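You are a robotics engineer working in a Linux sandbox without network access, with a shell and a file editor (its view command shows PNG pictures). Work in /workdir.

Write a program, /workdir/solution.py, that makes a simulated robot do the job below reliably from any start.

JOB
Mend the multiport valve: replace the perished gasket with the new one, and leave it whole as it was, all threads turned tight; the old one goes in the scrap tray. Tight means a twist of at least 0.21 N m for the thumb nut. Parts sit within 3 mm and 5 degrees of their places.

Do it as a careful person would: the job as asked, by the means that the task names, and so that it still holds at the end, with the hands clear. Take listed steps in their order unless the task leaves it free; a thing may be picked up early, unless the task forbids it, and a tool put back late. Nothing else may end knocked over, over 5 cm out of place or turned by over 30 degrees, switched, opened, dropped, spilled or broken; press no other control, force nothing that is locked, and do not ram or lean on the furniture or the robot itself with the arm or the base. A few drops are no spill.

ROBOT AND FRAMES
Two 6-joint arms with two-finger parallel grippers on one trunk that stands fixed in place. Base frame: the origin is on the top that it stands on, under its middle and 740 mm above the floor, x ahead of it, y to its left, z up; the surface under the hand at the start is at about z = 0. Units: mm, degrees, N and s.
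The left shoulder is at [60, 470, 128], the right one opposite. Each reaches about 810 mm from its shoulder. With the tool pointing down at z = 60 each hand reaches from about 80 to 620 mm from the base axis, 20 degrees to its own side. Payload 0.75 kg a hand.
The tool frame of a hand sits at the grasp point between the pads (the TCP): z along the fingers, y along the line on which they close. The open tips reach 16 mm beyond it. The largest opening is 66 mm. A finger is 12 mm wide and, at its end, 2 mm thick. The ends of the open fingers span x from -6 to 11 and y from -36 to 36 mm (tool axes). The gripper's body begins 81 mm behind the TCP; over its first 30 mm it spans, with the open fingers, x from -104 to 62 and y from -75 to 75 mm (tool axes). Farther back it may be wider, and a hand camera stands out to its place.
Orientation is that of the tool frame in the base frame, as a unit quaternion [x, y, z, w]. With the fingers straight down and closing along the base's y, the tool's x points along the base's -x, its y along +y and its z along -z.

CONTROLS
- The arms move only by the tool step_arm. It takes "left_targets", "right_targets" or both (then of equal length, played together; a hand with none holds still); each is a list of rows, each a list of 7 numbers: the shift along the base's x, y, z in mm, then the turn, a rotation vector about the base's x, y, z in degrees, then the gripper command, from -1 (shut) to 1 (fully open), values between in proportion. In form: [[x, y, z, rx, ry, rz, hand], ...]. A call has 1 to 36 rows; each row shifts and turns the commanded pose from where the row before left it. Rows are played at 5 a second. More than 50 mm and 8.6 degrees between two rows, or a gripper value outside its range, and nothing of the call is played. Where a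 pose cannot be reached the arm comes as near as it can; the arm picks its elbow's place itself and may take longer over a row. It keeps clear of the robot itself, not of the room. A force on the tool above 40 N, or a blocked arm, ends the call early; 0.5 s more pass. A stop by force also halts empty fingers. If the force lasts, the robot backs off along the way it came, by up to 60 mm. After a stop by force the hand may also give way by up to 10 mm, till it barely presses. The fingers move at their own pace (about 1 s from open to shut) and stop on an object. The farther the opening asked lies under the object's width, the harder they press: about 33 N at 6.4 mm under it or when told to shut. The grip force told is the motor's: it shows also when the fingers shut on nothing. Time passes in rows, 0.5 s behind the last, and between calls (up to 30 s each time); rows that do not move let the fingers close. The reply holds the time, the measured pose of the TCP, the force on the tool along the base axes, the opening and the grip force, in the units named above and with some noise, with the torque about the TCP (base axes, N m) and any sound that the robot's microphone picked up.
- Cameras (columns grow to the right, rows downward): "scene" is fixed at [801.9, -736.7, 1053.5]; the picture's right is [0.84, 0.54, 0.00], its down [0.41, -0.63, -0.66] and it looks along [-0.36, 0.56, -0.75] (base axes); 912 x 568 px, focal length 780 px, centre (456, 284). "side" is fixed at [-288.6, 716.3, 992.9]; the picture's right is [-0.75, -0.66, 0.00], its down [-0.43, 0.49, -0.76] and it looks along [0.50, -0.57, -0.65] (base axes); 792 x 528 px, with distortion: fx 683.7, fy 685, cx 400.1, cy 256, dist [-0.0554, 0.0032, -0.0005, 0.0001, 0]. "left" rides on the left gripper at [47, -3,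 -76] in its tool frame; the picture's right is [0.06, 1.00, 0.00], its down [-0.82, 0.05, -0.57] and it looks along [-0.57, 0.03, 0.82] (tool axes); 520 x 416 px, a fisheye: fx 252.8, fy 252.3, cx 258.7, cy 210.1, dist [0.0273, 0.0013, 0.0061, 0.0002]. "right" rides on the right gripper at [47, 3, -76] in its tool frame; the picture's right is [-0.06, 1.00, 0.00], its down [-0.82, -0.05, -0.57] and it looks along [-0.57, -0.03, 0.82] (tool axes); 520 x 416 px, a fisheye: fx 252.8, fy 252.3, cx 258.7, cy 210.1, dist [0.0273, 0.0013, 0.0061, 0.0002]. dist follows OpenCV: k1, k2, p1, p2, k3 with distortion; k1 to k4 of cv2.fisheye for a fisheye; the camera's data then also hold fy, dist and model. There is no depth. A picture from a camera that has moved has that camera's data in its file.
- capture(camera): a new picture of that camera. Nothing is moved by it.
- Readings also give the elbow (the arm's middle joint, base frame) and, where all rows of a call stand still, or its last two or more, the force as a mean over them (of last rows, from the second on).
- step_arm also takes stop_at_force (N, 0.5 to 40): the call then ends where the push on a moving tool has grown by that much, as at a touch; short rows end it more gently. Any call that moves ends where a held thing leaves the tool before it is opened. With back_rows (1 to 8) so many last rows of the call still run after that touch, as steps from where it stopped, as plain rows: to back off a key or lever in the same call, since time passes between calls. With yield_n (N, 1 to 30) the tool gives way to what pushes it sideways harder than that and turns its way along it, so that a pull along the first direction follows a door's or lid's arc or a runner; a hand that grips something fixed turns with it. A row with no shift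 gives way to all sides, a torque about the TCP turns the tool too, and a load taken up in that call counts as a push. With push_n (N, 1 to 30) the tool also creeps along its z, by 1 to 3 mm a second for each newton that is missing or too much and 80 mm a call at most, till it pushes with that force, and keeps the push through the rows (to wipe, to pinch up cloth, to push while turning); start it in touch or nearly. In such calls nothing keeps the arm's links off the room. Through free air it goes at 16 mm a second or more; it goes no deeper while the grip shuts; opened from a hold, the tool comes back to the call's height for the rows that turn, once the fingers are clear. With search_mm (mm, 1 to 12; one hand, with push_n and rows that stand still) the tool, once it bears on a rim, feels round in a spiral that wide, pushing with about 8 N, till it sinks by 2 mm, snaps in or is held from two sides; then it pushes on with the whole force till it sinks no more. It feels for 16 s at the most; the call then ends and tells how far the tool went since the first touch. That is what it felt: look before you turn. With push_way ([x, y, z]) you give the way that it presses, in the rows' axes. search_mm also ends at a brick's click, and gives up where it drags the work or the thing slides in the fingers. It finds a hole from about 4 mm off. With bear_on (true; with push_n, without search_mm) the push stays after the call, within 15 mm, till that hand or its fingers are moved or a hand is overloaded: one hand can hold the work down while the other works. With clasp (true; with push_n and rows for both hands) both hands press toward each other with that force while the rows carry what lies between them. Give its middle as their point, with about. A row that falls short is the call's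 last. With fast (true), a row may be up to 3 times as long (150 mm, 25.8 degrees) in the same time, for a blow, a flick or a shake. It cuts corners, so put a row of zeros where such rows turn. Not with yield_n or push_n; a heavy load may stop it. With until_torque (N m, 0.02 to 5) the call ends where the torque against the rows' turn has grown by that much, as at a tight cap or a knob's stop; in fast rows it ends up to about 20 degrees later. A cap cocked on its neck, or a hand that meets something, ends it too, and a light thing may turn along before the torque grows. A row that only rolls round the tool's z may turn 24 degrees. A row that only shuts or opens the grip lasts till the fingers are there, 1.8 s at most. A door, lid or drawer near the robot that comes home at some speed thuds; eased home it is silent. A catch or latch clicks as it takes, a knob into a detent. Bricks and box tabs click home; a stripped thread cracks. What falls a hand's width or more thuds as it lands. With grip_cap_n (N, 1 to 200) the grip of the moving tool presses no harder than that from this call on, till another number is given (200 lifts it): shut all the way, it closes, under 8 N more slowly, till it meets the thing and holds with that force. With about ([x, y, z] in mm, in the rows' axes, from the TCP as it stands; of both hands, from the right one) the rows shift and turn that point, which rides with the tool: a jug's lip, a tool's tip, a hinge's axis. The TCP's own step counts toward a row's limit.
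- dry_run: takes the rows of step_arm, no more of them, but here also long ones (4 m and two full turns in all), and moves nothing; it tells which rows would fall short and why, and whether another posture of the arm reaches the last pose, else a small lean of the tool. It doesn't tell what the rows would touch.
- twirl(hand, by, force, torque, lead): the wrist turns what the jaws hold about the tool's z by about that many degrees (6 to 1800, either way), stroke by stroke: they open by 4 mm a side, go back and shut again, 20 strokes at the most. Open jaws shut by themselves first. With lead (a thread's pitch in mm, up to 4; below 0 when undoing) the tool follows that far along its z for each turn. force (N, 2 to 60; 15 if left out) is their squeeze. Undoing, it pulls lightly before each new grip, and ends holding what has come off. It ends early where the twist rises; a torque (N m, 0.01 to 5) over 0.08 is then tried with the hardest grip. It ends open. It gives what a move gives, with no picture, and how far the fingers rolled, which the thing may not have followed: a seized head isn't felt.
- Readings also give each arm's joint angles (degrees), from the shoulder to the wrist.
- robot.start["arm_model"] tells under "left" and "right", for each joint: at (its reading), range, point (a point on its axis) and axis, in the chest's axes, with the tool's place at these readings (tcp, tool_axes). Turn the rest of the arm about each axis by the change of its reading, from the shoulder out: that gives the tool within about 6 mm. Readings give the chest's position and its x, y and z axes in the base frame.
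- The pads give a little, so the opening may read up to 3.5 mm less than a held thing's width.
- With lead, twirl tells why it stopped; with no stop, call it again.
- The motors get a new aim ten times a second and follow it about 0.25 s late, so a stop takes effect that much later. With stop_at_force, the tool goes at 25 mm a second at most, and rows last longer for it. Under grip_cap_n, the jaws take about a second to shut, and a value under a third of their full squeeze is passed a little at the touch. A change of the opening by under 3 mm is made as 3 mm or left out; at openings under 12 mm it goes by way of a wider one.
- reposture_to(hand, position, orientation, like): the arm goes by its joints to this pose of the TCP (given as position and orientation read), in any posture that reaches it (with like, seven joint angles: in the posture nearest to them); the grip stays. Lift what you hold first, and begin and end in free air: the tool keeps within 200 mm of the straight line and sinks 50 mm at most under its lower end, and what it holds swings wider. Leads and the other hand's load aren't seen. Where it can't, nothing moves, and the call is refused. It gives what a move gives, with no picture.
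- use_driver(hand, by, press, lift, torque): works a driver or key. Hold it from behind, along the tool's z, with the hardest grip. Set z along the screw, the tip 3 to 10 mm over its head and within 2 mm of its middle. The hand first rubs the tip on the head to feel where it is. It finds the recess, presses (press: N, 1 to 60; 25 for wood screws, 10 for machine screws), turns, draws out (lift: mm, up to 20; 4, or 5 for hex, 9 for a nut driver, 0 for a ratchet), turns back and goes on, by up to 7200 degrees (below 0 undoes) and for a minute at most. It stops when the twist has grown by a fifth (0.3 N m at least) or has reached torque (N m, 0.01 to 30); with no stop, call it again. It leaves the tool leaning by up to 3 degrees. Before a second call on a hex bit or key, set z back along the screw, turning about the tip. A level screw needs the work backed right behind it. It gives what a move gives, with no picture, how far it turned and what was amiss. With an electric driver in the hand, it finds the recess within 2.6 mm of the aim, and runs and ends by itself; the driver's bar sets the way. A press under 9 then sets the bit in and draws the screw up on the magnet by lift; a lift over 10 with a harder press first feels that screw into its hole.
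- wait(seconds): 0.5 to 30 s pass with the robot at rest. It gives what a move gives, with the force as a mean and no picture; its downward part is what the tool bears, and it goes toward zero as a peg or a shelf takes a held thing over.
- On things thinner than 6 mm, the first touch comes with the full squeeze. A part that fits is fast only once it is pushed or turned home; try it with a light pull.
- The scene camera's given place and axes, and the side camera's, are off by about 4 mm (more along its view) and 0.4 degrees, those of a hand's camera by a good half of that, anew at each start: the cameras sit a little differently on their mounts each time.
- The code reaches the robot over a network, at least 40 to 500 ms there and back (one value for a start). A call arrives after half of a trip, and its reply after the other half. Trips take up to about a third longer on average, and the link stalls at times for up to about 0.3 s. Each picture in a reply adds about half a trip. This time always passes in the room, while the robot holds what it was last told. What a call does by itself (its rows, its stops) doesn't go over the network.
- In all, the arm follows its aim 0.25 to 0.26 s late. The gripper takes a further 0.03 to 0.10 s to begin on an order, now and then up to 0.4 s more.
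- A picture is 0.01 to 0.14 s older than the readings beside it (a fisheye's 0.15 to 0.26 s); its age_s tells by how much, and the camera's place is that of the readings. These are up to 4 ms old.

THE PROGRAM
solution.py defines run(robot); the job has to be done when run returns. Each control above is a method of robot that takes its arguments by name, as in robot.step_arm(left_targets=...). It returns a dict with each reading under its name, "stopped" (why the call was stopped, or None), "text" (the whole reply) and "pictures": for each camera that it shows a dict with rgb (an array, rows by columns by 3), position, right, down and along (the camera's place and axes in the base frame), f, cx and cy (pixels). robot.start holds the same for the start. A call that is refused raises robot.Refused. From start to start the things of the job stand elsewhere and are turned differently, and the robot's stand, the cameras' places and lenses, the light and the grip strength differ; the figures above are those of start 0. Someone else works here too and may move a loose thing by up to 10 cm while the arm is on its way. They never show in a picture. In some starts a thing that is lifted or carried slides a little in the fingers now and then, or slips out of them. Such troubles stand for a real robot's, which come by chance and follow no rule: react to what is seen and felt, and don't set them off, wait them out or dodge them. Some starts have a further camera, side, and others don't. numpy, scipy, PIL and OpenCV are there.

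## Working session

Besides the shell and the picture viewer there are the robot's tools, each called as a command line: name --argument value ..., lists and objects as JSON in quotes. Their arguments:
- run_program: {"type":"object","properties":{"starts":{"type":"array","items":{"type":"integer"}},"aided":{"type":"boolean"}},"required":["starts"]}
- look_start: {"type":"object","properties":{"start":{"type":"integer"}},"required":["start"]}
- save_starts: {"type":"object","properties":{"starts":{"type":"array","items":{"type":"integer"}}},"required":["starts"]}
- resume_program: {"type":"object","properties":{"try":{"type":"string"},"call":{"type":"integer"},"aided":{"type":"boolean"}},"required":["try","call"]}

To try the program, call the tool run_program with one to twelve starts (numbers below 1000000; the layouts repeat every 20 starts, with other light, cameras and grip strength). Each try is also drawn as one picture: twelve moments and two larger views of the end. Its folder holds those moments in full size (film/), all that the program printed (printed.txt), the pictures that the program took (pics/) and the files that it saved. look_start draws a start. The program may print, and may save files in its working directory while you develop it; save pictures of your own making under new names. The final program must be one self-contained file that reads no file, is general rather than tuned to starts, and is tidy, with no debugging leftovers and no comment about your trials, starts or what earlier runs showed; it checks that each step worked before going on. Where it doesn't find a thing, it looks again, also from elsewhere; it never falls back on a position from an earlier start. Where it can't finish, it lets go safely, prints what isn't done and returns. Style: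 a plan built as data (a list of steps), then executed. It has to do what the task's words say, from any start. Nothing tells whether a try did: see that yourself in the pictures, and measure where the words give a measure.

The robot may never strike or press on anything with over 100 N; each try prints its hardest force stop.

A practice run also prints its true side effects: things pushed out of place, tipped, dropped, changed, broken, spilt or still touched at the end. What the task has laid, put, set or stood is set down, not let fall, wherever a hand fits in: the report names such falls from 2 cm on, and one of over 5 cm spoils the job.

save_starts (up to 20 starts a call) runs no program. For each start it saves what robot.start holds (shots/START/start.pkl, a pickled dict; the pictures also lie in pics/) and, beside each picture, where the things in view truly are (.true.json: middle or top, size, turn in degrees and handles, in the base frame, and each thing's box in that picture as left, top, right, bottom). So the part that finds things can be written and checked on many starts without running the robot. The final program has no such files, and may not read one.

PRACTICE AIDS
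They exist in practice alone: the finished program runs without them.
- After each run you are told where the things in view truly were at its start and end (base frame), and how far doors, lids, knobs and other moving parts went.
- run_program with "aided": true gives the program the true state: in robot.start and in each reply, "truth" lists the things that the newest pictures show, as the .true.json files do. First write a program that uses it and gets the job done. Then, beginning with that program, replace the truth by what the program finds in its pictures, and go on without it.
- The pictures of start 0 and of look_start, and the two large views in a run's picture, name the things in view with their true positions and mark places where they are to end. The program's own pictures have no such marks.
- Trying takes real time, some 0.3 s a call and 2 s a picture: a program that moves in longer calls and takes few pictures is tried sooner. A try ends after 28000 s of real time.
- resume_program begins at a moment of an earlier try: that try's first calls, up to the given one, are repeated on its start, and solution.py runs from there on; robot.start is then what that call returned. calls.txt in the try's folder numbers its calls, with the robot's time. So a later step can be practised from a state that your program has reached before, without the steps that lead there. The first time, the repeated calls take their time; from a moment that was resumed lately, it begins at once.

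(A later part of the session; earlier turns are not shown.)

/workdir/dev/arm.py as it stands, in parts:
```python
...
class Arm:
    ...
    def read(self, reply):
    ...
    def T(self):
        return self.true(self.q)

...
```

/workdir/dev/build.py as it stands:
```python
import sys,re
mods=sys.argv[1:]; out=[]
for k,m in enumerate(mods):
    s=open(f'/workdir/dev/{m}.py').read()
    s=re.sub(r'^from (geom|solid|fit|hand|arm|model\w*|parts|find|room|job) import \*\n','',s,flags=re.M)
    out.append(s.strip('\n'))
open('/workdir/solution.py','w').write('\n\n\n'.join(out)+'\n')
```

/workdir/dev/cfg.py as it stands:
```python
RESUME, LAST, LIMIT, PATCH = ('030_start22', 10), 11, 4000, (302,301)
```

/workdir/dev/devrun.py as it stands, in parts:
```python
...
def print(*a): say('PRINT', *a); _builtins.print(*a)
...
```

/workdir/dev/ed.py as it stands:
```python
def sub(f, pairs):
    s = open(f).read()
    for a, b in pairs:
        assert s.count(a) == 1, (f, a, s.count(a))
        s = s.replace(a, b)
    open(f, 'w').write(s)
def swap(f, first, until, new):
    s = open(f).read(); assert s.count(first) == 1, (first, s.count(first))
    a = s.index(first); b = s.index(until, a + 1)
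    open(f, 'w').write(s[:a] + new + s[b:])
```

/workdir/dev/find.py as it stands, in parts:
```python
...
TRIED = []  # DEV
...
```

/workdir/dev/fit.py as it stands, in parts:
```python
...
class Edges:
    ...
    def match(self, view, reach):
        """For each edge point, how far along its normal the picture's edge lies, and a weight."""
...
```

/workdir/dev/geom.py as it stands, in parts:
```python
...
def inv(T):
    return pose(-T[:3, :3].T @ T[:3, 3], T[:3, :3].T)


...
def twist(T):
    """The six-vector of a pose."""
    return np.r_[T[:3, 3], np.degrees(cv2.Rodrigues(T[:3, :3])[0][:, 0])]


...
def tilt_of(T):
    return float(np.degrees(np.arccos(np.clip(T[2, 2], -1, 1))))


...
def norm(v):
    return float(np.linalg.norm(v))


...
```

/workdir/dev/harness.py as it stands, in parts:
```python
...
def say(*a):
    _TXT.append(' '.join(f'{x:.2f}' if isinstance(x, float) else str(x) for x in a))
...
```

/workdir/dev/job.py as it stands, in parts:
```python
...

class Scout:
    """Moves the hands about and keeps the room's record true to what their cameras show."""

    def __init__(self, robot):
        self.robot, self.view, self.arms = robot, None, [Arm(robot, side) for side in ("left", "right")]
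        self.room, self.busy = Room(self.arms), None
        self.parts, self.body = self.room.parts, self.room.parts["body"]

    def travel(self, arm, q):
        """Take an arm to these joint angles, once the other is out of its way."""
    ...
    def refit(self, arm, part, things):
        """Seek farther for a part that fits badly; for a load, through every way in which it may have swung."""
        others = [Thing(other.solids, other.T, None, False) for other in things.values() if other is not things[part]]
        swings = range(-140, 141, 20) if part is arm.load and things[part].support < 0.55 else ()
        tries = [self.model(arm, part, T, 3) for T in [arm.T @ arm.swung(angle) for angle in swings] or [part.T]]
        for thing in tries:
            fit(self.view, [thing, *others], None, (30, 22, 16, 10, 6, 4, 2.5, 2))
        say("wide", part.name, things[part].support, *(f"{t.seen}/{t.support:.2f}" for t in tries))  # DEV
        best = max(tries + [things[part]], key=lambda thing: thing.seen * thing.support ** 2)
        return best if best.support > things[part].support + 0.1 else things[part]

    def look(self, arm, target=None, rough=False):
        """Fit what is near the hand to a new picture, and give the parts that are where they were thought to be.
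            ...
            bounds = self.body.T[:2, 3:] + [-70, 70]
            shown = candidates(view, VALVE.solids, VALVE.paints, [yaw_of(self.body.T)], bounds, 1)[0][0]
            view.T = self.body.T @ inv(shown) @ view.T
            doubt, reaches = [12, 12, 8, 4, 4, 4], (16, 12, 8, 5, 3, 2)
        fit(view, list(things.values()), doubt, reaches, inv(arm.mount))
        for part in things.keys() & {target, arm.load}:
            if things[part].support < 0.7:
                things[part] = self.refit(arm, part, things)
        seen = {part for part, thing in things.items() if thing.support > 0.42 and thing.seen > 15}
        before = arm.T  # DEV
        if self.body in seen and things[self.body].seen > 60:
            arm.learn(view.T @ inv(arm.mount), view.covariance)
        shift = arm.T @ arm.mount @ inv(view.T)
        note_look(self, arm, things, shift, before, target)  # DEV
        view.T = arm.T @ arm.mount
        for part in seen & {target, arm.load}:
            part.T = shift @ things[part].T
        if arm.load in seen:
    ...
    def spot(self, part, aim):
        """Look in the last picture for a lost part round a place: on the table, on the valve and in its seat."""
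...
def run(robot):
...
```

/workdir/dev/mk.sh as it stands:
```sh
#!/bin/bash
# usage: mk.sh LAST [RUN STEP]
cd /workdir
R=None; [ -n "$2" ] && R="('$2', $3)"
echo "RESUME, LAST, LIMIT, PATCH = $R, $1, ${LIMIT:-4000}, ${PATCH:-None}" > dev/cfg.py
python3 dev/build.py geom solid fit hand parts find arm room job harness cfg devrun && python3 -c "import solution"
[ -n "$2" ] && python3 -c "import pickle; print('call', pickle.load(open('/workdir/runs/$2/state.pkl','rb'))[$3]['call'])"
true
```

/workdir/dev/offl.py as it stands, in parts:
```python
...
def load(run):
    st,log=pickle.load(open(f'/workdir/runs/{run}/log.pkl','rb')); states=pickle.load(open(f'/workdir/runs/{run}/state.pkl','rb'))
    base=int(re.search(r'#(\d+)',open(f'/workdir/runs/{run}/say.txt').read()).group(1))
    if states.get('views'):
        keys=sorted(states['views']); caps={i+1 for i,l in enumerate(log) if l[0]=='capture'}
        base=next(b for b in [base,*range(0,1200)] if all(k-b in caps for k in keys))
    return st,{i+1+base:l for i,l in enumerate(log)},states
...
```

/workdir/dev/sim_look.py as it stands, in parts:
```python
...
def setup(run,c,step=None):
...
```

View /workdir/pics/v.png

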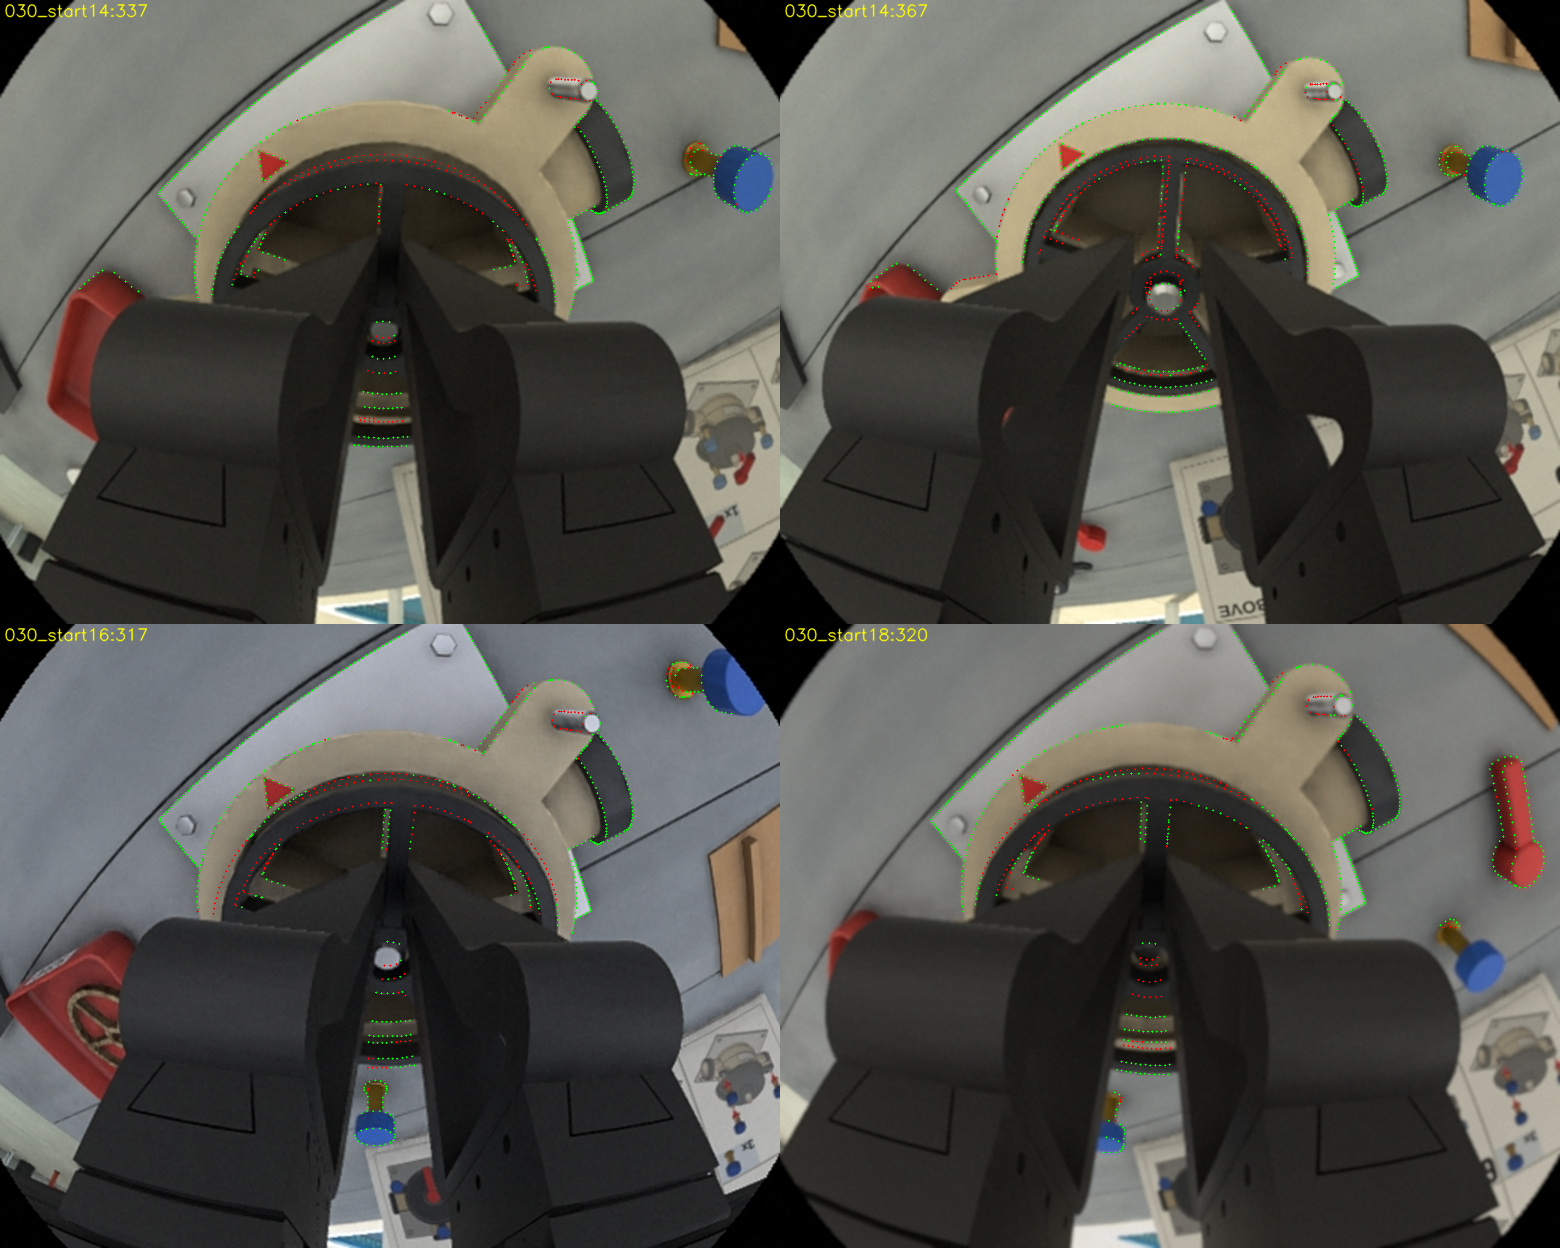

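```bash
cd /workdir/dev; export OMP_NUM_THREADS=1; cat > t40.py <<'E'
from sim_look import *
import job
def go(run):
    out=[]
    st,log,states=load(run); txt=open(f'/workdir/runs/{run}/say.txt').read().split('\n')
    for i,l in enumerate(txt[:-1]):
        m=re.match(r'#(\d+) t=\d+ look',l); n=re.match(r'\s+new gasket moved .* t([\d.]+) true .* t(\d+) err',txt[i+1])
        if m and n:
            c=int(m.group(1)); M,a=setup(run,c); p=M.parts['new gasket']
            if norm((p.T-M.body.T)[:2,3])>30: continue
            got={}; job.note_look=lambda j,arm,things,*r: got.update(things)
            was=p.T.copy(); M.look(a,None if a.load else p); t=got[p]
            out.append(f'{run[4:]}:{c} {p.state[0]} z{was[2,3]-69:.0f} s{t.support:.2f} d{norm((was-p.T)[:3,3]):.1f} t{tilt_of(p.T):.0f}/{n.group(2)}')
    return ' | '.join(x.split(':')[1] for x in out)
if __name__=='__main__':
    from multiprocessing import Pool
    runs=['030_start%d'%s for s in (1,10,12,14,16,17,18,25,26,22)]
    for r,o in zip(runs,Pool(2).map(go,runs,1)): print(r[4:],o)
E
time python3 t40.py
```

```text
start1 333 h z38 s0.79 d0.7 t1/1 | 335 h z16 s0.71 d1.0 t1/0 | 343 h z9 s0.54 d0.7 t1/0 | 352 h z-0 s0.77 d0.8 t1/0 | 356 l z0 s0.85 d0.3 t0/0
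start10 318 h z40 s0.72 d0.0 t0/1 | 320 h z19 s0.71 d0.3 t1/1 | 330 h z16 s0.68 d0.1 t0/1 | 341 h z-2 s0.66 d1.6 t1/0 | 345 l z-0 s0.78 d0.4 t2/0
start12 315 h z49 s0.65 d0.6 t1/1 | 317 h z11 s0.55 d0.6 t1/1 | 327 h z10 s0.53 d0.1 t0/1 | 337 h z-1 s0.69 d1.1 t0/0 | 341 l z0 s0.73 d0.3 t1/0
start14 325 h z40 s0.74 d0.0 t1/1 | 327 h z14 s0.54 d0.2 t0/0 | 337 h z11 s0.58 d12.7 t10/0 | 341 h z40 s0.74 d0.1 t0/0 | 343 h z19 s0.55 d0.1 t0/0 | 353 h z10 s0.60 d1.2 t2/0 | 363 h z-2 s0.66 d2.4 t1/1 | 367 l z1 s0.46 d1.2 t1/0
start16 304 h z42 s0.82 d0.1 t0/1 | 306 h z14 s0.64 d0.1 t0/1 | 317 h z9 s0.53 d1.8 t1/1 | 329 h z-3 s0.57 d2.6 t1/0 | 333 l z0 s0.55 d0.2 t1/0
start17 313 h z42 s0.64 d1.0 t1/1 | 315 h z16 s0.73 d1.2 t1/0 | 325 h z10 s0.67 d0.1 t0/0 | 337 h z-2 s0.72 d1.7 t0/0 | 341 l z0 s0.68 d0.7 t1/0
start18 318 h z37 s0.65 d0.2 t1/1 | 320 h z16 s0.48 d0.3 t0/1 | 330 h z10 s0.54 d1.1 t2/1 | 342 h z-1 s0.70 d1.5 t1/2 | 346 l z0 s0.63 d0.5 t1/0
start25 339 h z39 s0.75 d1.2 t1/1 | 341 h z18 s0.74 d1.5 t0/0 | 349 h z10 s0.67 d0.1 t0/0 | 359 h z-1 s0.74 d1.4 t0/0 | 363 l z-0 s0.74 d0.4 t1/0
start26 305 h z39 s0.68 d0.8 t1/1 | 307 h z17 s0.63 d0.6 t1/1 | 315 h z11 s0.73 d0.8 t0/1 | 327 h z-2 s0.78 d1.6 t1/0 | 331 l z-0 s0.82 d0.4 t1/0
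start22 334 h z39 s0.75 d0.8 t1/1 | 336 h z16 s0.64 d1.7 t0/0 | 344 h z10 s0.55 d0.8 t0/0 | 356 h z-1 s0.78 d0.8 t0/0 | 360 l z-0 s0.77 d0.5 t0/0
real	0m31.727s
user	0m58.533s
sys	0m1.448s
```

```bash
cd /workdir/dev; python3 - <<'E'
import re,glob,numpy as np
rows=[]
for f in sorted(glob.glob('../runs/03[0-4]_*/say.txt')+glob.glob('../runs/026_*/say.txt')):
    txt=open(f).read().split('\n')
    for i,l in enumerate(txt[:-1]):
        m=re.match(r'#(\d+) t=\d+ look',l); n=re.match(r'\s+(.*) moved \[(.*?)\]',txt[i+1])
        if m and n:
            s=re.search(re.escape(n.group(1))+r':(\d+)/([\d.]+)',l); d=np.array(n.group(2).split(),float)
            mv=np.linalg.norm(d[:3]); sup=float(s.group(2))
            rows.append((f.split('/')[2],m.group(1),n.group(1),int(s.group(1)),sup,round(mv,1),d[3:].tolist()))
print(len(rows))
for r in rows:
    if 0.2<r[4]<0.4+0.04*min(r[5],6)+0.05: print(r)
E
```

```text
1747
('026_start11', '336', 'new gasket', 131, 0.5, np.float64(1.7), [-0.0, 0.3, 1.3])
('030_start14', '337', 'new gasket', 72, 0.4, np.float64(3.0), [-5.8, 1.8, 0.0])
('030_start14', '367', 'new gasket', 132, 0.45, np.float64(1.0), [0.2, 0.1, -1.8])
('030_start16', '317', 'new gasket', 100, 0.5, np.float64(1.7), [-0.5, -0.6, -1.0])
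('030_start18', '320', 'new gasket', 94, 0.44, np.float64(1.0), [-0.3, 0.1, -0.6])
('030_start22', '610', 'nut 3', 60, 0.49, np.float64(2.8), [-0.3, 2.9, -0.9])
('030_start9', '46', 'lever', 27, 0.25, np.float64(7.9), [-1.2, -2.1, -1.6])
('030_start9', '50', 'lever', 26, 0.24, np.float64(11.6), [-2.3, -7.2, 1.3])
('030_start9', '58', 'lever', 38, 0.4, np.float64(16.9), [-3.3, -9.1, -0.2])
('030_start9', '62', 'lever', 38, 0.39, np.float64(17.3), [-3.3, -8.6, -0.6])
('030_start9', '66', 'lever', 45, 0.46, np.float64(18.3), [-3.8, -9.8, -1.0])
('032_start9', '45', 'lever', 60, 0.6, np.float64(16.9), [-20.6, -66.7, 1.2])
('033_start19', '47', 'lever', 29, 0.63, np.float64(20.8), [-46.5, -122.1, -0.9])
```

```bash
cd /workdir/dev; export OMP_NUM_THREADS=1; python3 - <<'E'
from ed import *
sub('job.py',[("things[part].support + 0.1 else","things[part].support + 0.2 else"),
("""        seen = {part for part, thing in things.items() if thing.support > 0.42 and thing.seen > 15}
""","""        seen = {part for part, thing in things.items() if convincing(thing, part.T)}
"""),
('''class Scout:
''','''def convincing(thing, expected):
    """Whether a fit is to be believed: the farther it is from the expected pose, the more edges have to bear it out."""
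    return thing.seen > 15 and thing.support > 0.37 + 0.03 * min(norm(twist(inv(expected) @ thing.T)), 6)


class Scout:
''')])
E
python3 t40.py | cut -c1-250; python3 - <<'E'
from sim_look import *
import find as FF
for c in (325,327,329,331,335,337,339):
    m,a=setup('035_start22',c); m.view=a._v; p=m.parts['old gasket']; p.state='lost'; FF.TRIED.clear()
    ok=m.spot(p,np.array([314,-187,0.])); print(c,ok,p.T[:3,3],[(t.T[:3,3].round(0).tolist(),t.seen,round(t.support,2),round(t.score,2)) for t in FF.TRIED][:5])
E
```

```text
start1 333 h z38 s0.79 d0.7 t1/1 | 335 h z16 s0.71 d1.0 t1/0 | 343 h z9 s0.54 d0.7 t1/0 | 352 h z-0 s0.77 d0.8 t1/0 | 356 l z0 s0.85 d0.3 t0/0
start10 318 h z40 s0.72 d0.0 t0/1 | 320 h z19 s0.71 d0.3 t1/1 | 330 h z16 s0.68 d0.1 t0/1 | 341 h z-2 s0.66 d1.6 t1/0 | 345 l z-0 s0.78 d0.4 t2/0
start12 315 h z49 s0.65 d0.6 t1/1 | 317 h z11 s0.55 d0.6 t1/1 | 327 h z10 s0.53 d0.1 t0/1 | 337 h z-1 s0.69 d1.1 t0/0 | 341 l z0 s0.73 d0.3 t1/0
start14 325 h z40 s0.74 d0.0 t1/1 | 327 h z14 s0.54 d0.2 t0/0 | 337 h z11 s0.43 d0.2 t0/0 | 341 h z40 s0.74 d0.1 t0/0 | 343 h z19 s0.55 d0.1 t0/0 | 353 h z10 s0.60 d1.2 t2/0 | 363 h z-2 s0.66 d2.4 t1/1 | 367 l z1 s0.46 d1.2 t1/0
start16 304 h z42 s0.82 d0.1 t0/1 | 306 h z14 s0.64 d0.1 t0/1 | 317 h z9 s0.53 d1.8 t1/1 | 329 h z-3 s0.57 d2.6 t1/0 | 333 l z0 s0.55 d0.2 t1/0
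start17 313 h z42 s0.64 d1.0 t1/1 | 315 h z16 s0.73 d1.2 t1/0 | 325 h z10 s0.67 d0.1 t0/0 | 337 h z-2 s0.72 d1.7 t0/0 | 341 l z0 s0.68 d0.7 t1/0
start18 318 h z37 s0.65 d0.2 t1/1 | 320 h z16 s0.48 d0.3 t0/1 | 330 h z10 s0.54 d1.1 t2/1 | 342 h z-1 s0.70 d1.5 t1/2 | 346 l z0 s0.63 d0.5 t1/0
start25 339 h z39 s0.75 d1.2 t1/1 | 341 h z18 s0.74 d1.5 t0/0 | 349 h z10 s0.67 d0.1 t0/0 | 359 h z-1 s0.74 d1.4 t0/0 | 363 l z-0 s0.74 d0.4 t1/0
start26 305 h z39 s0.68 d0.8 t1/1 | 307 h z17 s0.63 d0.6 t1/1 | 315 h z11 s0.73 d0.8 t0/1 | 327 h z-2 s0.78 d1.6 t1/0 | 331 l z-0 s0.82 d0.4 t1/0
start22 334 h z39 s0.75 d0.8 t1/1 | 336 h z16 s0.64 d1.7 t0/0 | 344 h z10 s0.55 d0.8 t0/0 | 356 h z-1 s0.78 d0.8 t0/0 | 360 l z-0 s0.77 d0.5 t0/0
325 True [ 314.3 -187.6   -1.3] [([314.0, -188.0, -1.0], 105, np.float64(0.76), 0.5)]
327 True [ 313.9 -187.8   -0.7] [([314.0, -188.0, -1.0], 60, np.float64(0.75), 0.28)]
329 True [ 314.6 -187.4   -1.5] [([315.0, -187.0, -2.0], 89, np.float64(0.75), 0.47)]
331 True [ 315.  -187.    -0.8] [([315.0, -187.0, -1.0], 103, np.float64(0.73), 0.47)]
335 True [ 314.5 -186.7   -2.1] [([315.0, -187.0, -2.0], 130, np.float64(0.85), 0.5)]
337 True [ 314.7 -187.9   -0.4] [([315.0, -188.0, -0.0], 49, np.float64(0.67), 0.26)]
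339 True [ 314.9 -187.2   -1.5] [([315.0, -187.0, -1.0], 93, np.float64(0.78), 0.48)]
```

```bash
cd /workdir; PATCH="(302,301)" dev/mk.sh 11 030_start22 10
```

```text
call 291
```

resume_program --try "030_start22" --call 302 --aided true

```text
start 22: the program ran to its end; ended at 950 s after 96 calls; force stops 0; side effects: none; picture: runs/036_start22/film.png
truly, at the start (base frame, mm): new gasket middle [142.0, 255.0, 16.0], turned -100.0 degrees; valve cover middle [158.0, 0.0, 100.0], turned -90.0 degrees; thumb nut middle [224.0, 0.0, 104.0], turned -90.0 degrees; thumb nut middle [105.0, 76.0, 104.0], turned -90.0 degrees; thumb nut middle [104.0, -76.0, 104.0], turned -90.0 degrees; selector lever middle [114.0, 0.0, 139.0], turned -90.0 degrees; valve scrap top [131.0, -189.0, 4.0], turned -88.0 degrees; leaflet middle [496.0, -25.0, 133.0], turned -87.0 degrees; packing card middle [142.0, 255.0, 6.0], turned -110.0 degrees; scrap tray middle [131.0, -189.0, 16.0], turned -88.0 degrees
truly, at the end (base frame, mm): new gasket middle [140.0, -1.0, 73.0], turned -18.0 degrees; valve rotor middle [535.0, 340.0, 33.0], turned 44.0 degrees; valve cover middle [333.0, 379.0, 25.0], turned -1.0 degrees; thumb nut middle [324.0, 48.0, 23.0], turned 55.0 degrees; thumb nut middle [230.0, 157.0, 23.0], turned -33.0 degrees; thumb nut middle [311.0, -68.0, 23.0], turned 89.0 degrees; selector lever middle [294.0, 173.0, 9.0], turned 1.0 degrees; perished gasket middle [126.0, -200.0, 8.0], turned -30.0 degrees; valve scrap top [125.0, -201.0, 4.0], turned -88.0 degrees; scrap tray middle [125.0, -201.0, 16.0], turned -88.0 degrees; packing card middle [142.0, 255.0, 6.0], turned -110.0 degrees; leaflet middle [496.0, -25.0, 133.0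], turned -87.0 degrees
reached the end #398 t=950 real 102
```

```bash
cd /workdir; dev/mk.sh 99; cp dev/job.py dev/job_v4.py
```

```text
(no output)
```

run_program --starts '[40,42,43,44,47,48,51,53,55,41,49,59]' --aided true

```text
start 40: the program ran to its end; ended at 1775 s after 663 calls; force stops 0; side effects: none; picture: runs/037_start40/film.png
truly, at the start (base frame, mm): new gasket middle [360.0, 193.0, 16.0], turned -106.0 degrees; valve cover middle [308.0, 0.0, 100.0], turned -90.0 degrees; thumb nut middle [374.0, 0.0, 104.0], turned -90.0 degrees; thumb nut middle [255.0, 76.0, 104.0], turned -90.0 degrees; thumb nut middle [254.0, -76.0, 104.0], turned -90.0 degrees; selector lever middle [264.0, 0.0, 139.0], turned -90.0 degrees; valve scrap top [392.0, -216.0, 4.0], turned -117.0 degrees; packing card middle [360.0, 193.0, 6.0], turned -116.0 degrees; scrap tray middle [392.0, -216.0, 16.0], turned -117.0 degrees; leaflet middle [622.0, 90.0, 133.0], turned -93.0 degrees
truly, at the end (base frame, mm): new gasket middle [290.0, -1.0, 73.0], turned -90.0 degrees; valve cover middle [308.0, -1.0, 100.0], turned -90.0 degrees; thumb nut middle [374.0, 0.0, 104.0], turned 50.0 degrees; thumb nut middle [255.0, 76.0, 104.0], turned 44.0 degrees; thumb nut middle [254.0, -76.0, 104.0], turned 14.0 degrees; selector lever middle [265.0, 0.0, 139.0], turned -91.0 degrees; perished gasket middle [390.0, -218.0, 8.0], turned -91.0 degrees; valve scrap top [393.0, -216.0, 4.0], turned -117.0 degrees; scrap tray middle [393.0, -216.0, 16.0], turned -117.0 degrees; packing card middle [359.0, 192.0, 6.0], turned -115.0 degrees
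reached the end #663 t=1775 real 1238

start 42: the program ran to its end; ended at 1932 s after 715 calls; force stops 0; side effects: none; picture: runs/037_start42/film.png
truly, at the start (base frame, mm): new gasket middle [142.0, 255.0, 16.0], turned -100.0 degrees; valve cover middle [158.0, 0.0, 100.0], turned -90.0 degrees; thumb nut middle [224.0, 0.0, 104.0], turned -90.0 degrees; thumb nut middle [105.0, 76.0, 104.0], turned -90.0 degrees; thumb nut middle [104.0, -76.0, 104.0], turned -90.0 degrees; selector lever middle [114.0, 0.0, 139.0], turned -90.0 degrees; valve scrap top [131.0, -189.0, 4.0], turned -88.0 degrees; leaflet middle [496.0, -25.0, 133.0], turned -87.0 degrees; packing card middle [142.0, 255.0, 6.0], turned -110.0 degrees; scrap tray middle [131.0, -189.0, 16.0], turned -88.0 degrees
truly, at the end (base frame, mm): new gasket middle [139.0, -1.0, 73.0], turned -18.0 degrees; valve cover middle [158.0, -1.0, 100.0], turned -90.0 degrees; thumb nut middle [224.0, 0.0, 104.0], turned 3.0 degrees; thumb nut middle [105.0, 76.0, 104.0], turned -22.0 degrees; thumb nut middle [104.0, -76.0, 104.0], turned 129.0 degrees; selector lever middle [115.0, -1.0, 139.0], turned -89.0 degrees; perished gasket middle [130.0, -190.0, 8.0], turned -15.0 degrees; valve scrap top [131.0, -189.0, 4.0], turned -88.0 degrees; packing card middle [142.0, 255.0, 6.0], turned -111.0 degrees; scrap tray middle [131.0, -189.0, 16.0], turned -88.0 degrees
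reached the end #715 t=1932 real 1396

start 43: the program ran to its end; ended at 1720 s after 670 calls; force stops 0; side effects: none; picture: runs/037_start43/film.png
truly, at the start (base frame, mm): new gasket middle [348.0, 163.0, 16.0], turned -47.0 degrees; valve cover middle [258.0, 0.0, 100.0], turned -90.0 degrees; thumb nut middle [324.0, 0.0, 104.0], turned -90.0 degrees; thumb nut middle [205.0, 76.0, 104.0], turned -90.0 degrees; thumb nut middle [205.0, -76.0, 104.0], turned -90.0 degrees; selector lever middle [214.0, 0.0, 139.0], turned -90.0 degrees; valve scrap top [236.0, -319.0, 4.0], turned -56.0 degrees; packing card middle [348.0, 163.0, 6.0], turned -57.0 degrees; scrap tray middle [236.0, -319.0, 16.0], turned -56.0 degrees; leaflet middle [596.0, -19.0, 133.0], turned -83.0 degrees
truly, at the end (base frame, mm): new gasket middle [240.0, 1.0, 73.0], turned -90.0 degrees; valve rotor middle [240.0, 0.0, 110.0], turned -90.0 degrees; valve cover middle [258.0, -1.0, 100.0], turned -90.0 degrees; thumb nut middle [324.0, 0.0, 104.0], turned 33.0 degrees; thumb nut middle [205.0, 76.0, 104.0], turned 16.0 degrees; thumb nut middle [204.0, -76.0, 104.0], turned 39.0 degrees; selector lever middle [215.0, 0.0, 139.0], turned -90.0 degrees; perished gasket middle [234.0, -320.0, 8.0], turned -90.0 degrees; valve scrap top [236.0, -318.0, 4.0], turned -56.0 degrees; scrap tray middle [236.0, -318.0, 16.0], turned -56.0 degrees; packing card middle [348.0, 163.0, 6.0], turned -57.0 degrees
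reached the end #670 t=1720 real 1261

start 44: the program ran to its end; ended at 1773 s after 665 calls; force stops 0; side effects: none; picture: runs/037_start44/film.png
truly, at the start (base frame, mm): new gasket middle [188.0, 271.0, 16.0], turned -81.0 degrees; valve cover middle [208.0, 0.0, 100.0], turned -90.0 degrees; thumb nut middle [274.0, 0.0, 104.0], turned -90.0 degrees; thumb nut middle [155.0, 76.0, 104.0], turned -90.0 degrees; thumb nut middle [154.0, -76.0, 104.0], turned -90.0 degrees; selector lever middle [164.0, 0.0, 139.0], turned -90.0 degrees; valve scrap top [169.0, -233.0, 4.0], turned -129.0 degrees; leaflet middle [516.0, 87.0, 133.0], turned -108.0 degrees; packing card middle [188.0, 271.0, 6.0], turned -91.0 degrees; scrap tray middle [169.0, -233.0, 16.0], turned -129.0 degrees
truly, at the end (base frame, mm): new gasket middle [190.0, 0.0, 73.0], turned -90.0 degrees; valve cover middle [208.0, -1.0, 100.0], turned -90.0 degrees; thumb nut middle [274.0, 0.0, 104.0], turned 36.0 degrees; thumb nut middle [155.0, 76.0, 104.0], turned 79.0 degrees; thumb nut middle [154.0, -76.0, 104.0], turned 45.0 degrees; selector lever middle [164.0, -1.0, 139.0], turned -90.0 degrees; perished gasket middle [168.0, -234.0, 8.0], turned -104.0 degrees; valve scrap top [170.0, -231.0, 4.0], turned -129.0 degrees; packing card middle [188.0, 271.0, 6.0], turned -91.0 degrees; scrap tray middle [170.0, -231.0, 16.0], turned -129.0 degrees
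fit_in cover: the fingers missed the cover
reached the end #665 t=1773 real 1274

start 47: the program ran to its end; ended at 1885 s after 651 calls; force stops 0; side effects: none; picture: runs/037_start47/film.png
truly, at the start (base frame, mm): new gasket middle [352.0, 239.0, 16.0], turned -65.0 degrees; valve cover middle [308.0, 0.0, 100.0], turned -90.0 degrees; thumb nut middle [374.0, 0.0, 104.0], turned -90.0 degrees; thumb nut middle [255.0, 76.0, 104.0], turned -90.0 degrees; thumb nut middle [254.0, -76.0, 104.0], turned -90.0 degrees; selector lever middle [264.0, 0.0, 139.0], turned -90.0 degrees; valve scrap top [303.0, -261.0, 4.0], turned -80.0 degrees; packing card middle [352.0, 239.0, 6.0], turned -75.0 degrees; scrap tray middle [303.0, -261.0, 16.0], turned -80.0 degrees; leaflet middle [603.0, 103.0, 133.0], turned -83.0 degrees
truly, at the end (base frame, mm): new gasket middle [290.0, 1.0, 73.0], turned -90.0 degrees; valve rotor middle [290.0, 1.0, 110.0], turned -91.0 degrees; valve cover middle [308.0, 0.0, 100.0], turned -90.0 degrees; thumb nut middle [374.0, 0.0, 104.0], turned 86.0 degrees; thumb nut middle [255.0, 76.0, 104.0], turned 36.0 degrees; thumb nut middle [254.0, -76.0, 104.0], turned -30.0 degrees; selector lever middle [265.0, 0.0, 139.0], turned -89.0 degrees; perished gasket middle [302.0, -262.0, 8.0], turned -90.0 degrees; valve scrap top [305.0, -260.0, 4.0], turned -80.0 degrees; scrap tray middle [305.0, -260.0, 16.0], turned -80.0 degrees; packing card middle [352.0, 240.0, 6.0], turned -74.0 degrees
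reached the end #651 t=1884 real 1320

start 48: the program ran to its end; ended at 2133 s after 714 calls; force stops 0; side effects: none; picture: runs/037_start48/film.png
truly, at the start (base frame, mm): new gasket middle [182.0, 247.0, 16.0], turned -64.0 degrees; valve cover middle [158.0, 50.0, 100.0], turned -90.0 degrees; thumb nut middle [224.0, 50.0, 104.0], turned -90.0 degrees; thumb nut middle [105.0, 126.0, 104.0], turned -90.0 degrees; thumb nut middle [105.0, -26.0, 104.0], turned -90.0 degrees; selector lever middle [114.0, 50.0, 139.0], turned -90.0 degrees; valve scrap top [209.0, -268.0, 4.0], turned -115.0 degrees; leaflet middle [444.0, 165.0, 133.0], turned -93.0 degrees; packing card middle [182.0, 247.0, 6.0], turned -74.0 degrees; scrap tray middle [209.0, -268.0, 16.0], turned -115.0 degrees
truly, at the end (base frame, mm): new gasket middle [140.0, 51.0, 73.0], turned -17.0 degrees; valve cover middle [157.0, 50.0, 100.0], turned -90.0 degrees; thumb nut middle [224.0, 50.0, 104.0], turned 29.0 degrees; thumb nut middle [105.0, 126.0, 104.0], turned 18.0 degrees; thumb nut middle [105.0, -26.0, 104.0], turned -12.0 degrees; selector lever middle [114.0, 51.0, 139.0], turned -91.0 degrees; perished gasket middle [210.0, -267.0, 8.0], turned -30.0 degrees; valve scrap top [210.0, -267.0, 4.0], turned -115.0 degrees; scrap tray middle [210.0, -267.0, 16.0], turned -115.0 degrees; packing card middle [181.0, 247.0, 6.0], turned -74.0 degrees; leaflet middle [444.0, 165.0, 133.0], turned -93.0 degrees
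scrap old gasket: stopped in row 6 (right hand): the held thing left the tool; the commanded pose is now the measured one
reached the end #714 t=2133 real 1476

start 51: the program ran to its end; ended at 1929 s after 656 calls; force stops 0; side effects: none; picture: runs/037_start51/film.png
truly, at the start (base frame, mm): new gasket middle [277.0, 148.0, 16.0], turned -50.0 degrees; valve cover middle [308.0, -50.0, 100.0], turned -90.0 degrees; thumb nut middle [374.0, -50.0, 104.0], turned -90.0 degrees; thumb nut middle [255.0, 26.0, 104.0], turned -90.0 degrees; thumb nut middle [255.0, -126.0, 104.0], turned -90.0 degrees; selector lever middle [264.0, -50.0, 139.0], turned -90.0 degrees; valve scrap top [407.0, -218.0, 4.0], turned -58.0 degrees; packing card middle [277.0, 148.0, 6.0], turned -60.0 degrees; scrap tray middle [407.0, -218.0, 16.0], turned -58.0 degrees; leaflet middle [642.0, 1.0, 133.0], turned -93.0 degrees
truly, at the end (base frame, mm): new gasket middle [291.0, -50.0, 73.0], turned -18.0 degrees; valve rotor middle [290.0, -50.0, 110.0], turned -90.0 degrees; valve cover middle [308.0, -51.0, 100.0], turned -90.0 degrees; thumb nut middle [374.0, -50.0, 104.0], turned 48.0 degrees; thumb nut middle [255.0, 26.0, 104.0], turned 4.0 degrees; thumb nut middle [255.0, -126.0, 104.0], turned 50.0 degrees; selector lever middle [264.0, -50.0, 139.0], turned -89.0 degrees; perished gasket middle [406.0, -219.0, 8.0], turned -90.0 degrees; valve scrap top [407.0, -218.0, 4.0], turned -58.0 degrees; scrap tray middle [407.0, -218.0, 16.0], turned -58.0 degrees; packing card middle [277.0, 148.0, 6.0], turned -61.0 degrees
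reached the end #656 t=1928 real 1337

start 53: the program ran to its end; ended at 1831 s after 679 calls; force stops 0; side effects: none; picture: runs/037_start53/film.png
truly, at the start (base frame, mm): new gasket middle [260.0, 120.0, 16.0], turned -61.0 degrees; valve cover middle [258.0, -50.0, 100.0], turned -90.0 degrees; thumb nut middle [324.0, -50.0, 104.0], turned -90.0 degrees; thumb nut middle [205.0, 26.0, 104.0], turned -90.0 degrees; thumb nut middle [204.0, -126.0, 104.0], turned -90.0 degrees; selector lever middle [214.0, -50.0, 139.0], turned -90.0 degrees; valve scrap top [276.0, -277.0, 4.0], turned -128.0 degrees; packing card middle [260.0, 120.0, 6.0], turned -71.0 degrees; scrap tray middle [276.0, -277.0, 16.0], turned -128.0 degrees; leaflet middle [568.0, 47.0, 133.0], turned -91.0 degrees
truly, at the end (base frame, mm): new gasket middle [240.0, -51.0, 73.0], turned -18.0 degrees; valve rotor middle [240.0, -50.0, 110.0], turned -91.0 degrees; valve cover middle [258.0, -50.0, 100.0], turned -90.0 degrees; thumb nut middle [324.0, -50.0, 104.0], turned 32.0 degrees; thumb nut middle [205.0, 26.0, 104.0], turned 52.0 degrees; thumb nut middle [204.0, -126.0, 104.0], turned 19.0 degrees; selector lever middle [215.0, -50.0, 139.0], turned -91.0 degrees; perished gasket middle [276.0, -277.0, 8.0], turned -120.0 degrees; valve scrap top [277.0, -276.0, 4.0], turned -128.0 degrees; scrap tray middle [277.0, -276.0, 16.0], turned -128.0 degrees
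reached the end #679 t=1831 real 1291

start 55: the program ran to its end; ended at 1884 s after 681 calls; force stops 0; side effects: none; picture: runs/037_start55/film.png
truly, at the start (base frame, mm): new gasket middle [228.0, 228.0, 16.0], turned -78.0 degrees; valve cover middle [208.0, -50.0, 100.0], turned -90.0 degrees; thumb nut middle [274.0, -50.0, 104.0], turned -90.0 degrees; thumb nut middle [155.0, 26.0, 104.0], turned -90.0 degrees; thumb nut middle [155.0, -126.0, 104.0], turned -90.0 degrees; selector lever middle [164.0, -50.0, 139.0], turned -90.0 degrees; valve scrap top [259.0, -288.0, 4.0], turned -101.0 degrees; scrap tray middle [259.0, -288.0, 16.0], turned -101.0 degrees; leaflet middle [542.0, 12.0, 133.0], turned -78.0 degrees; packing card middle [228.0, 228.0, 6.0], turned -88.0 degrees
truly, at the end (base frame, mm): new gasket middle [190.0, -50.0, 73.0], turned -18.0 degrees; valve rotor middle [190.0, -51.0, 110.0], turned -89.0 degrees; valve cover middle [208.0, -51.0, 100.0], turned -90.0 degrees; thumb nut middle [274.0, -50.0, 104.0], turned 49.0 degrees; thumb nut middle [154.0, 26.0, 104.0], turned 140.0 degrees; thumb nut middle [155.0, -126.0, 104.0], turned 32.0 degrees; selector lever middle [164.0, -51.0, 139.0], turned -89.0 degrees; perished gasket middle [261.0, -288.0, 8.0], turned -120.0 degrees; valve scrap top [261.0, -287.0, 4.0], turned -101.0 degrees; scrap tray middle [261.0, -287.0, 16.0], turned -101.0 degrees; packing card middle [229.0, 228.0, 6.0], turned -87.0 degrees
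reached the end #681 t=1884 real 1317

start 41: the program ran to its end; ended at 1845 s after 723 calls; force stops 0; side effects: none; picture: runs/037_start41/film.png
truly, at the start (base frame, mm): new gasket middle [211.0, 283.0, 16.0], turned -119.0 degrees; valve cover middle [158.0, 50.0, 100.0], turned -90.0 degrees; thumb nut middle [224.0, 50.0, 104.0], turned -90.0 degrees; thumb nut middle [105.0, 126.0, 104.0], turned -90.0 degrees; thumb nut middle [105.0, -26.0, 104.0], turned -90.0 degrees; selector lever middle [114.0, 50.0, 139.0], turned -90.0 degrees; valve scrap top [129.0, -236.0, 4.0], turned -128.0 degrees; packing card middle [211.0, 283.0, 6.0], turned -129.0 degrees; leaflet middle [465.0, 65.0, 133.0], turned -96.0 degrees; scrap tray middle [129.0, -236.0, 16.0], turned -128.0 degrees
truly, at the end (base frame, mm): new gasket middle [140.0, 49.0, 73.0], turned -90.0 degrees; valve cover middle [158.0, 49.0, 100.0], turned -90.0 degrees; thumb nut middle [224.0, 50.0, 104.0], turned 0.0 degrees; thumb nut middle [104.0, 126.0, 104.0], turned -5.0 degrees; thumb nut middle [104.0, -26.0, 104.0], turned 68.0 degrees; selector lever middle [115.0, 50.0, 139.0], turned -91.0 degrees; perished gasket middle [128.0, -238.0, 8.0], turned -15.0 degrees; valve scrap top [129.0, -236.0, 4.0], turned -128.0 degrees; packing card middle [211.0, 283.0, 6.0], turned -129.0 degrees; scrap tray middle [129.0, -236.0, 16.0], turned -128.0 degrees
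reached the end #723 t=1845 real 1327

start 49: the program ran to its end; ended at 2021 s after 727 calls; force stops 0; side effects: none; picture: runs/037_start49/film.png
truly, at the start (base frame, mm): new gasket middle [209.0, 221.0, 16.0], turned -93.0 degrees; valve cover middle [158.0, 50.0, 100.0], turned -90.0 degrees; thumb nut middle [224.0, 50.0, 104.0], turned -90.0 degrees; thumb nut middle [105.0, 126.0, 104.0], turned -90.0 degrees; thumb nut middle [105.0, -26.0, 104.0], turned -90.0 degrees; selector lever middle [114.0, 50.0, 139.0], turned -90.0 degrees; valve scrap top [167.0, -203.0, 4.0], turned -62.0 degrees; packing card middle [209.0, 221.0, 6.0], turned -103.0 degrees; leaflet middle [474.0, 114.0, 133.0], turned -75.0 degrees; scrap tray middle [167.0, -203.0, 16.0], turned -62.0 degrees
truly, at the end (base frame, mm): new gasket middle [140.0, 49.0, 73.0], turned -18.0 degrees; valve cover middle [158.0, 49.0, 100.0], turned -90.0 degrees; thumb nut middle [224.0, 50.0, 104.0], turned 25.0 degrees; thumb nut middle [105.0, 126.0, 104.0], turned -14.0 degrees; thumb nut middle [104.0, -26.0, 104.0], turned 45.0 degrees; selector lever middle [115.0, 50.0, 139.0], turned -90.0 degrees; perished gasket middle [167.0, -202.0, 8.0], turned -30.0 degrees; valve scrap top [167.0, -202.0, 4.0], turned -62.0 degrees; packing card middle [208.0, 221.0, 6.0], turned -103.0 degrees; scrap tray middle [167.0, -202.0, 16.0], turned -62.0 degrees
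park cover: stopped in row 34 (left hand): the held thing left the tool; the commanded pose is now the measured one
reached the end #727 t=2021 real 1451

start 59: the program ran to its end; ended at 1702 s after 637 calls; force stops 0; side effects: none; picture: runs/037_start59/film.png
truly, at the start (base frame, mm): new gasket middle [395.0, 296.0, 16.0], turned -80.0 degrees; valve cover middle [258.0, 50.0, 100.0], turned -90.0 degrees; thumb nut middle [324.0, 50.0, 104.0], turned -90.0 degrees; thumb nut middle [205.0, 126.0, 104.0], turned -90.0 degrees; thumb nut middle [204.0, -26.0, 104.0], turned -90.0 degrees; selector lever middle [215.0, 50.0, 139.0], turned -90.0 degrees; valve scrap top [297.0, -265.0, 4.0], turned -86.0 degrees; packing card middle [395.0, 296.0, 6.0], turned -90.0 degrees; scrap tray middle [297.0, -265.0, 16.0], turned -86.0 degrees; leaflet middle [585.0, -35.0, 133.0], turned -94.0 degrees
truly, at the end (base frame, mm): new gasket middle [241.0, 49.0, 73.0], turned -90.0 degrees; valve cover middle [258.0, 49.0, 100.0], turned -90.0 degrees; thumb nut middle [324.0, 50.0, 104.0], turned -31.0 degrees; thumb nut middle [205.0, 126.0, 104.0], turned 1.0 degrees; thumb nut middle [204.0, -26.0, 104.0], turned -31.0 degrees; selector lever middle [214.0, 50.0, 139.0], turned -90.0 degrees; perished gasket middle [295.0, -267.0, 8.0], turned -90.0 degrees; valve scrap top [297.0, -264.0, 4.0], turned -86.0 degrees; scrap tray middle [297.0, -264.0, 16.0], turned -86.0 degrees; packing card middle [395.0, 296.0, 6.0], turned -90.0 degrees
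reached the end #637 t=1702 real 1231
```

```bash
cd /workdir/runs; grep -h "screwed" 037_*/say.txt | awk '{printf "%s/%s/%s ", $4,$5,$6} END {print ""}'; for s in 40 42 43 44 47 48 51 53 55 41 49 59; do echo -n "$s: "; grep -E "swing shut|screwed" 037_start$s/say.txt | grep -B1 screwed | grep -o "tq [0-9.]*" | tr '\n' ' '; grep -E "^misfit" 037_start$s/say.txt | cut -d' ' -f2- | tr '\n' ';'; echo; done; grep -c "gone?" 037_*/say.txt | tr '\n' ' '; grep -h "heard" 037_*/say.txt | grep -o "heard[^]]*" | sed 's/[0-9.]* s//' | sort | uniq -c
```

```text
-0.07/0.03/True -0.23/0.67/True -0.11/0.71/True -0.11/-0.33/True -0.16/0.48/True -0.13/0.53/True -0.11/0.48/True -0.14/0.69/True -0.12/-0.29/True -0.14/0.27/True -0.12/0.26/True -0.15/1.03/True -0.11/-0.06/True -0.15/0.28/True -0.08/0.77/True -0.11/-0.40/True -0.07/0.43/True -0.21/0.59/True -0.13/0.21/True -0.13/0.74/True -0.18/-0.24/True -0.16/0.27/True -0.11/0.55/True -0.15/-0.20/True -0.07/0.02/True -0.12/0.51/True -0.98/0.90/True -0.12/0.13/True -0.07/0.30/True -0.08/0.68/True -0.09/-0.05/True -0.09/0.39/True -0.22/0.62/True -0.21/-0.01/True -0.12/0.21/True -0.23/0.54/True 
40: tq 0.43 tq 0.54 tq 0.48 new gasket 1.07 0.47 0.60 -1.80 False;rotor 0.47 -0.14 0.19 -0.06 False;cover 0.66 0.17 0.20 0.19 False;nut 1 0.51 0.73 0.67 0.00 False;nut 2 1.20 0.40 0.78 0.00 False;nut 3 1.40 0.81 0.94 0.00 False;lever 0.95 0.87 1.55 -0.62 True;
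42: tq 0.44 tq 0.44 tq 0.39 new gasket 1.07 -0.10 0.52 -0.12 False;rotor 0.60 -0.26 0.18 -2.07 False;cover 1.11 0.08 0.12 -0.06 False;nut 1 0.95 0.55 0.32 0.00 False;nut 2 0.15 0.84 0.90 0.00 False;nut 3 1.62 0.79 2.06 0.00 False;lever 0.25 0.05 1.84 0.77 True;
43: tq 0.46 tq 0.40 tq 0.62 new gasket 0.96 0.08 0.30 -0.05 False;rotor 0.45 -0.49 0.22 -0.06 False;cover 0.69 0.04 0.13 0.27 False;nut 1 0.53 0.29 0.11 0.00 False;nut 2 0.91 0.24 0.67 0.00 False;nut 3 1.46 0.60 0.96 0.00 False;lever 1.04 1.53 2.05 0.19 True;
44: tq 0.40 tq 0.47 tq 0.46 new gasket 0.56 -0.37 0.73 0.11 False;rotor 0.34 0.41 0.14 0.27 False;cover 0.99 -0.03 0.16 -0.08 False;nut 1 0.39 -0.01 0.23 0.00 False;nut 2 0.31 0.54 0.33 0.00 False;nut 3 0.79 0.69 0.68 0.00 False;lever 0.34 0.33 1.09 0.15 True;
47: tq 0.50 tq 0.39 tq 0.42 new gasket 0.82 -0.19 0.24 -0.56 False;rotor 0.29 -0.22 0.04 -0.03 False;cover 0.33 0.17 0.17 0.15 False;nut 1 0.46 0.07 0.32 0.00 False;nut 2 1.09 0.43 0.95 0.00 False;nut 3 1.30 0.42 0.62 0.00 False;lever 1.07 0.32 1.29 1.11 True;
48: tq 0.53 tq 0.40 tq 0.40 new gasket 1.12 -0.74 0.10 0.53 False;rotor 0.33 -0.79 0.24 -0.36 False;cover 0.26 0.06 0.21 -0.05 False;nut 1 0.65 0.07 0.44 0.00 False;nut 2 0.46 0.42 0.17 0.00 False;nut 3 0.87 0.14 0.49 0.00 False;lever 0.49 0.78 0.43 -0.40 True;
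51: tq 0.43 tq 0.46 tq 0.46 new gasket 1.03 0.38 0.74 -1.70 False;rotor 0.27 0.02 0.26 -0.12 False;cover 0.67 -0.06 0.39 -0.07 False;nut 1 0.52 0.16 0.07 0.00 False;nut 2 1.02 0.47 0.54 0.00 False;nut 3 1.18 0.33 0.77 0.00 False;lever 0.44 0.49 0.28 2.43 True;
53: tq 0.50 tq 0.43 tq 0.43 new gasket 0.81 -0.42 1.36 0.01 False;rotor 0.39 -0.16 0.23 0.07 False;cover 0.41 0.08 0.18 0.36 False;nut 1 0.65 0.24 0.42 0.00 False;nut 2 1.24 0.64 0.64 0.00 False;nut 3 0.88 0.62 0.65 0.00 False;lever 0.33 0.49 0.73 -0.36 True;
55: tq 0.41 tq 0.40 tq 0.49 new gasket 0.63 0.32 0.13 -0.26 False;rotor 0.37 -0.34 0.08 0.01 False;cover 0.87 -0.32 0.09 -0.02 False;nut 1 0.41 0.06 0.13 0.00 False;nut 2 1.31 0.43 0.69 0.00 False;nut 3 0.69 0.73 0.30 0.00 False;lever 0.41 0.29 1.36 0.89 True;
41: tq 0.50 tq 0.47 tq 0.48 new gasket 1.04 -0.38 0.24 -0.28 False;rotor 0.47 0.06 0.22 0.14 False;cover 1.01 -0.34 0.14 -0.09 False;nut 1 1.01 0.17 0.50 0.00 False;nut 2 0.55 0.67 1.40 0.00 False;nut 3 0.56 0.42 0.72 0.00 False;lever 0.84 0.63 0.47 -0.49 True;
49: tq 0.59 tq 0.44 tq 0.42 new gasket 0.64 -0.28 0.42 0.35 False;rotor 0.56 0.08 0.09 1.65 False;cover 1.15 -0.11 0.00 -0.19 False;nut 1 1.23 0.40 0.89 0.00 False;nut 2 0.31 1.14 1.06 0.00 False;nut 3 0.73 0.82 0.33 0.00 False;lever 0.85 0.12 0.43 -0.19 True;
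59: tq 0.43 tq 0.44 tq 0.40 new gasket 1.00 -0.03 1.07 -2.73 False;rotor 0.44 -0.12 0.13 0.40 False;cover 0.81 -0.36 0.15 0.21 False;nut 1 0.97 0.05 0.40 0.00 False;nut 2 0.97 0.37 0.68 0.00 False;nut 3 1.08 0.60 0.84 0.00 False;lever 0.31 0.40 0.60 -0.48 True;
037_start40/say.txt:0 037_start41/say.txt:0 037_start42/say.txt:0 037_start43/say.txt:0 037_start44/say.txt:0 037_start47/say.txt:0 037_start48/say.txt:0 037_start49/say.txt:0 037_start51/say.txt:0 037_start53/say.txt:0 037_start55/say.txt:0 037_start59/say.txt:0      12 heard: pop'
      1 heard: thud', 'stopped in row 34 (left hand): the held thing left the tool; the commanded pose is now the measured one'
      9 heard:nap'
      1 heard:nap', "stopped in row 1 (right hand): the force on the tool changed by as much as was asked; the commanded pose now lies on the row's line, as far along as the tool got"
      1 heard:nap', "stopped in row 2 (left hand): the force on the tool changed by as much as was asked; the commanded pose now lies on the row's line, as far along as the tool got"
      1 heard:nap', "stopped in row 3 (right hand): the force on the tool changed by as much as was asked; the commanded pose now lies on the row's line, as far along as the tool got"
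```

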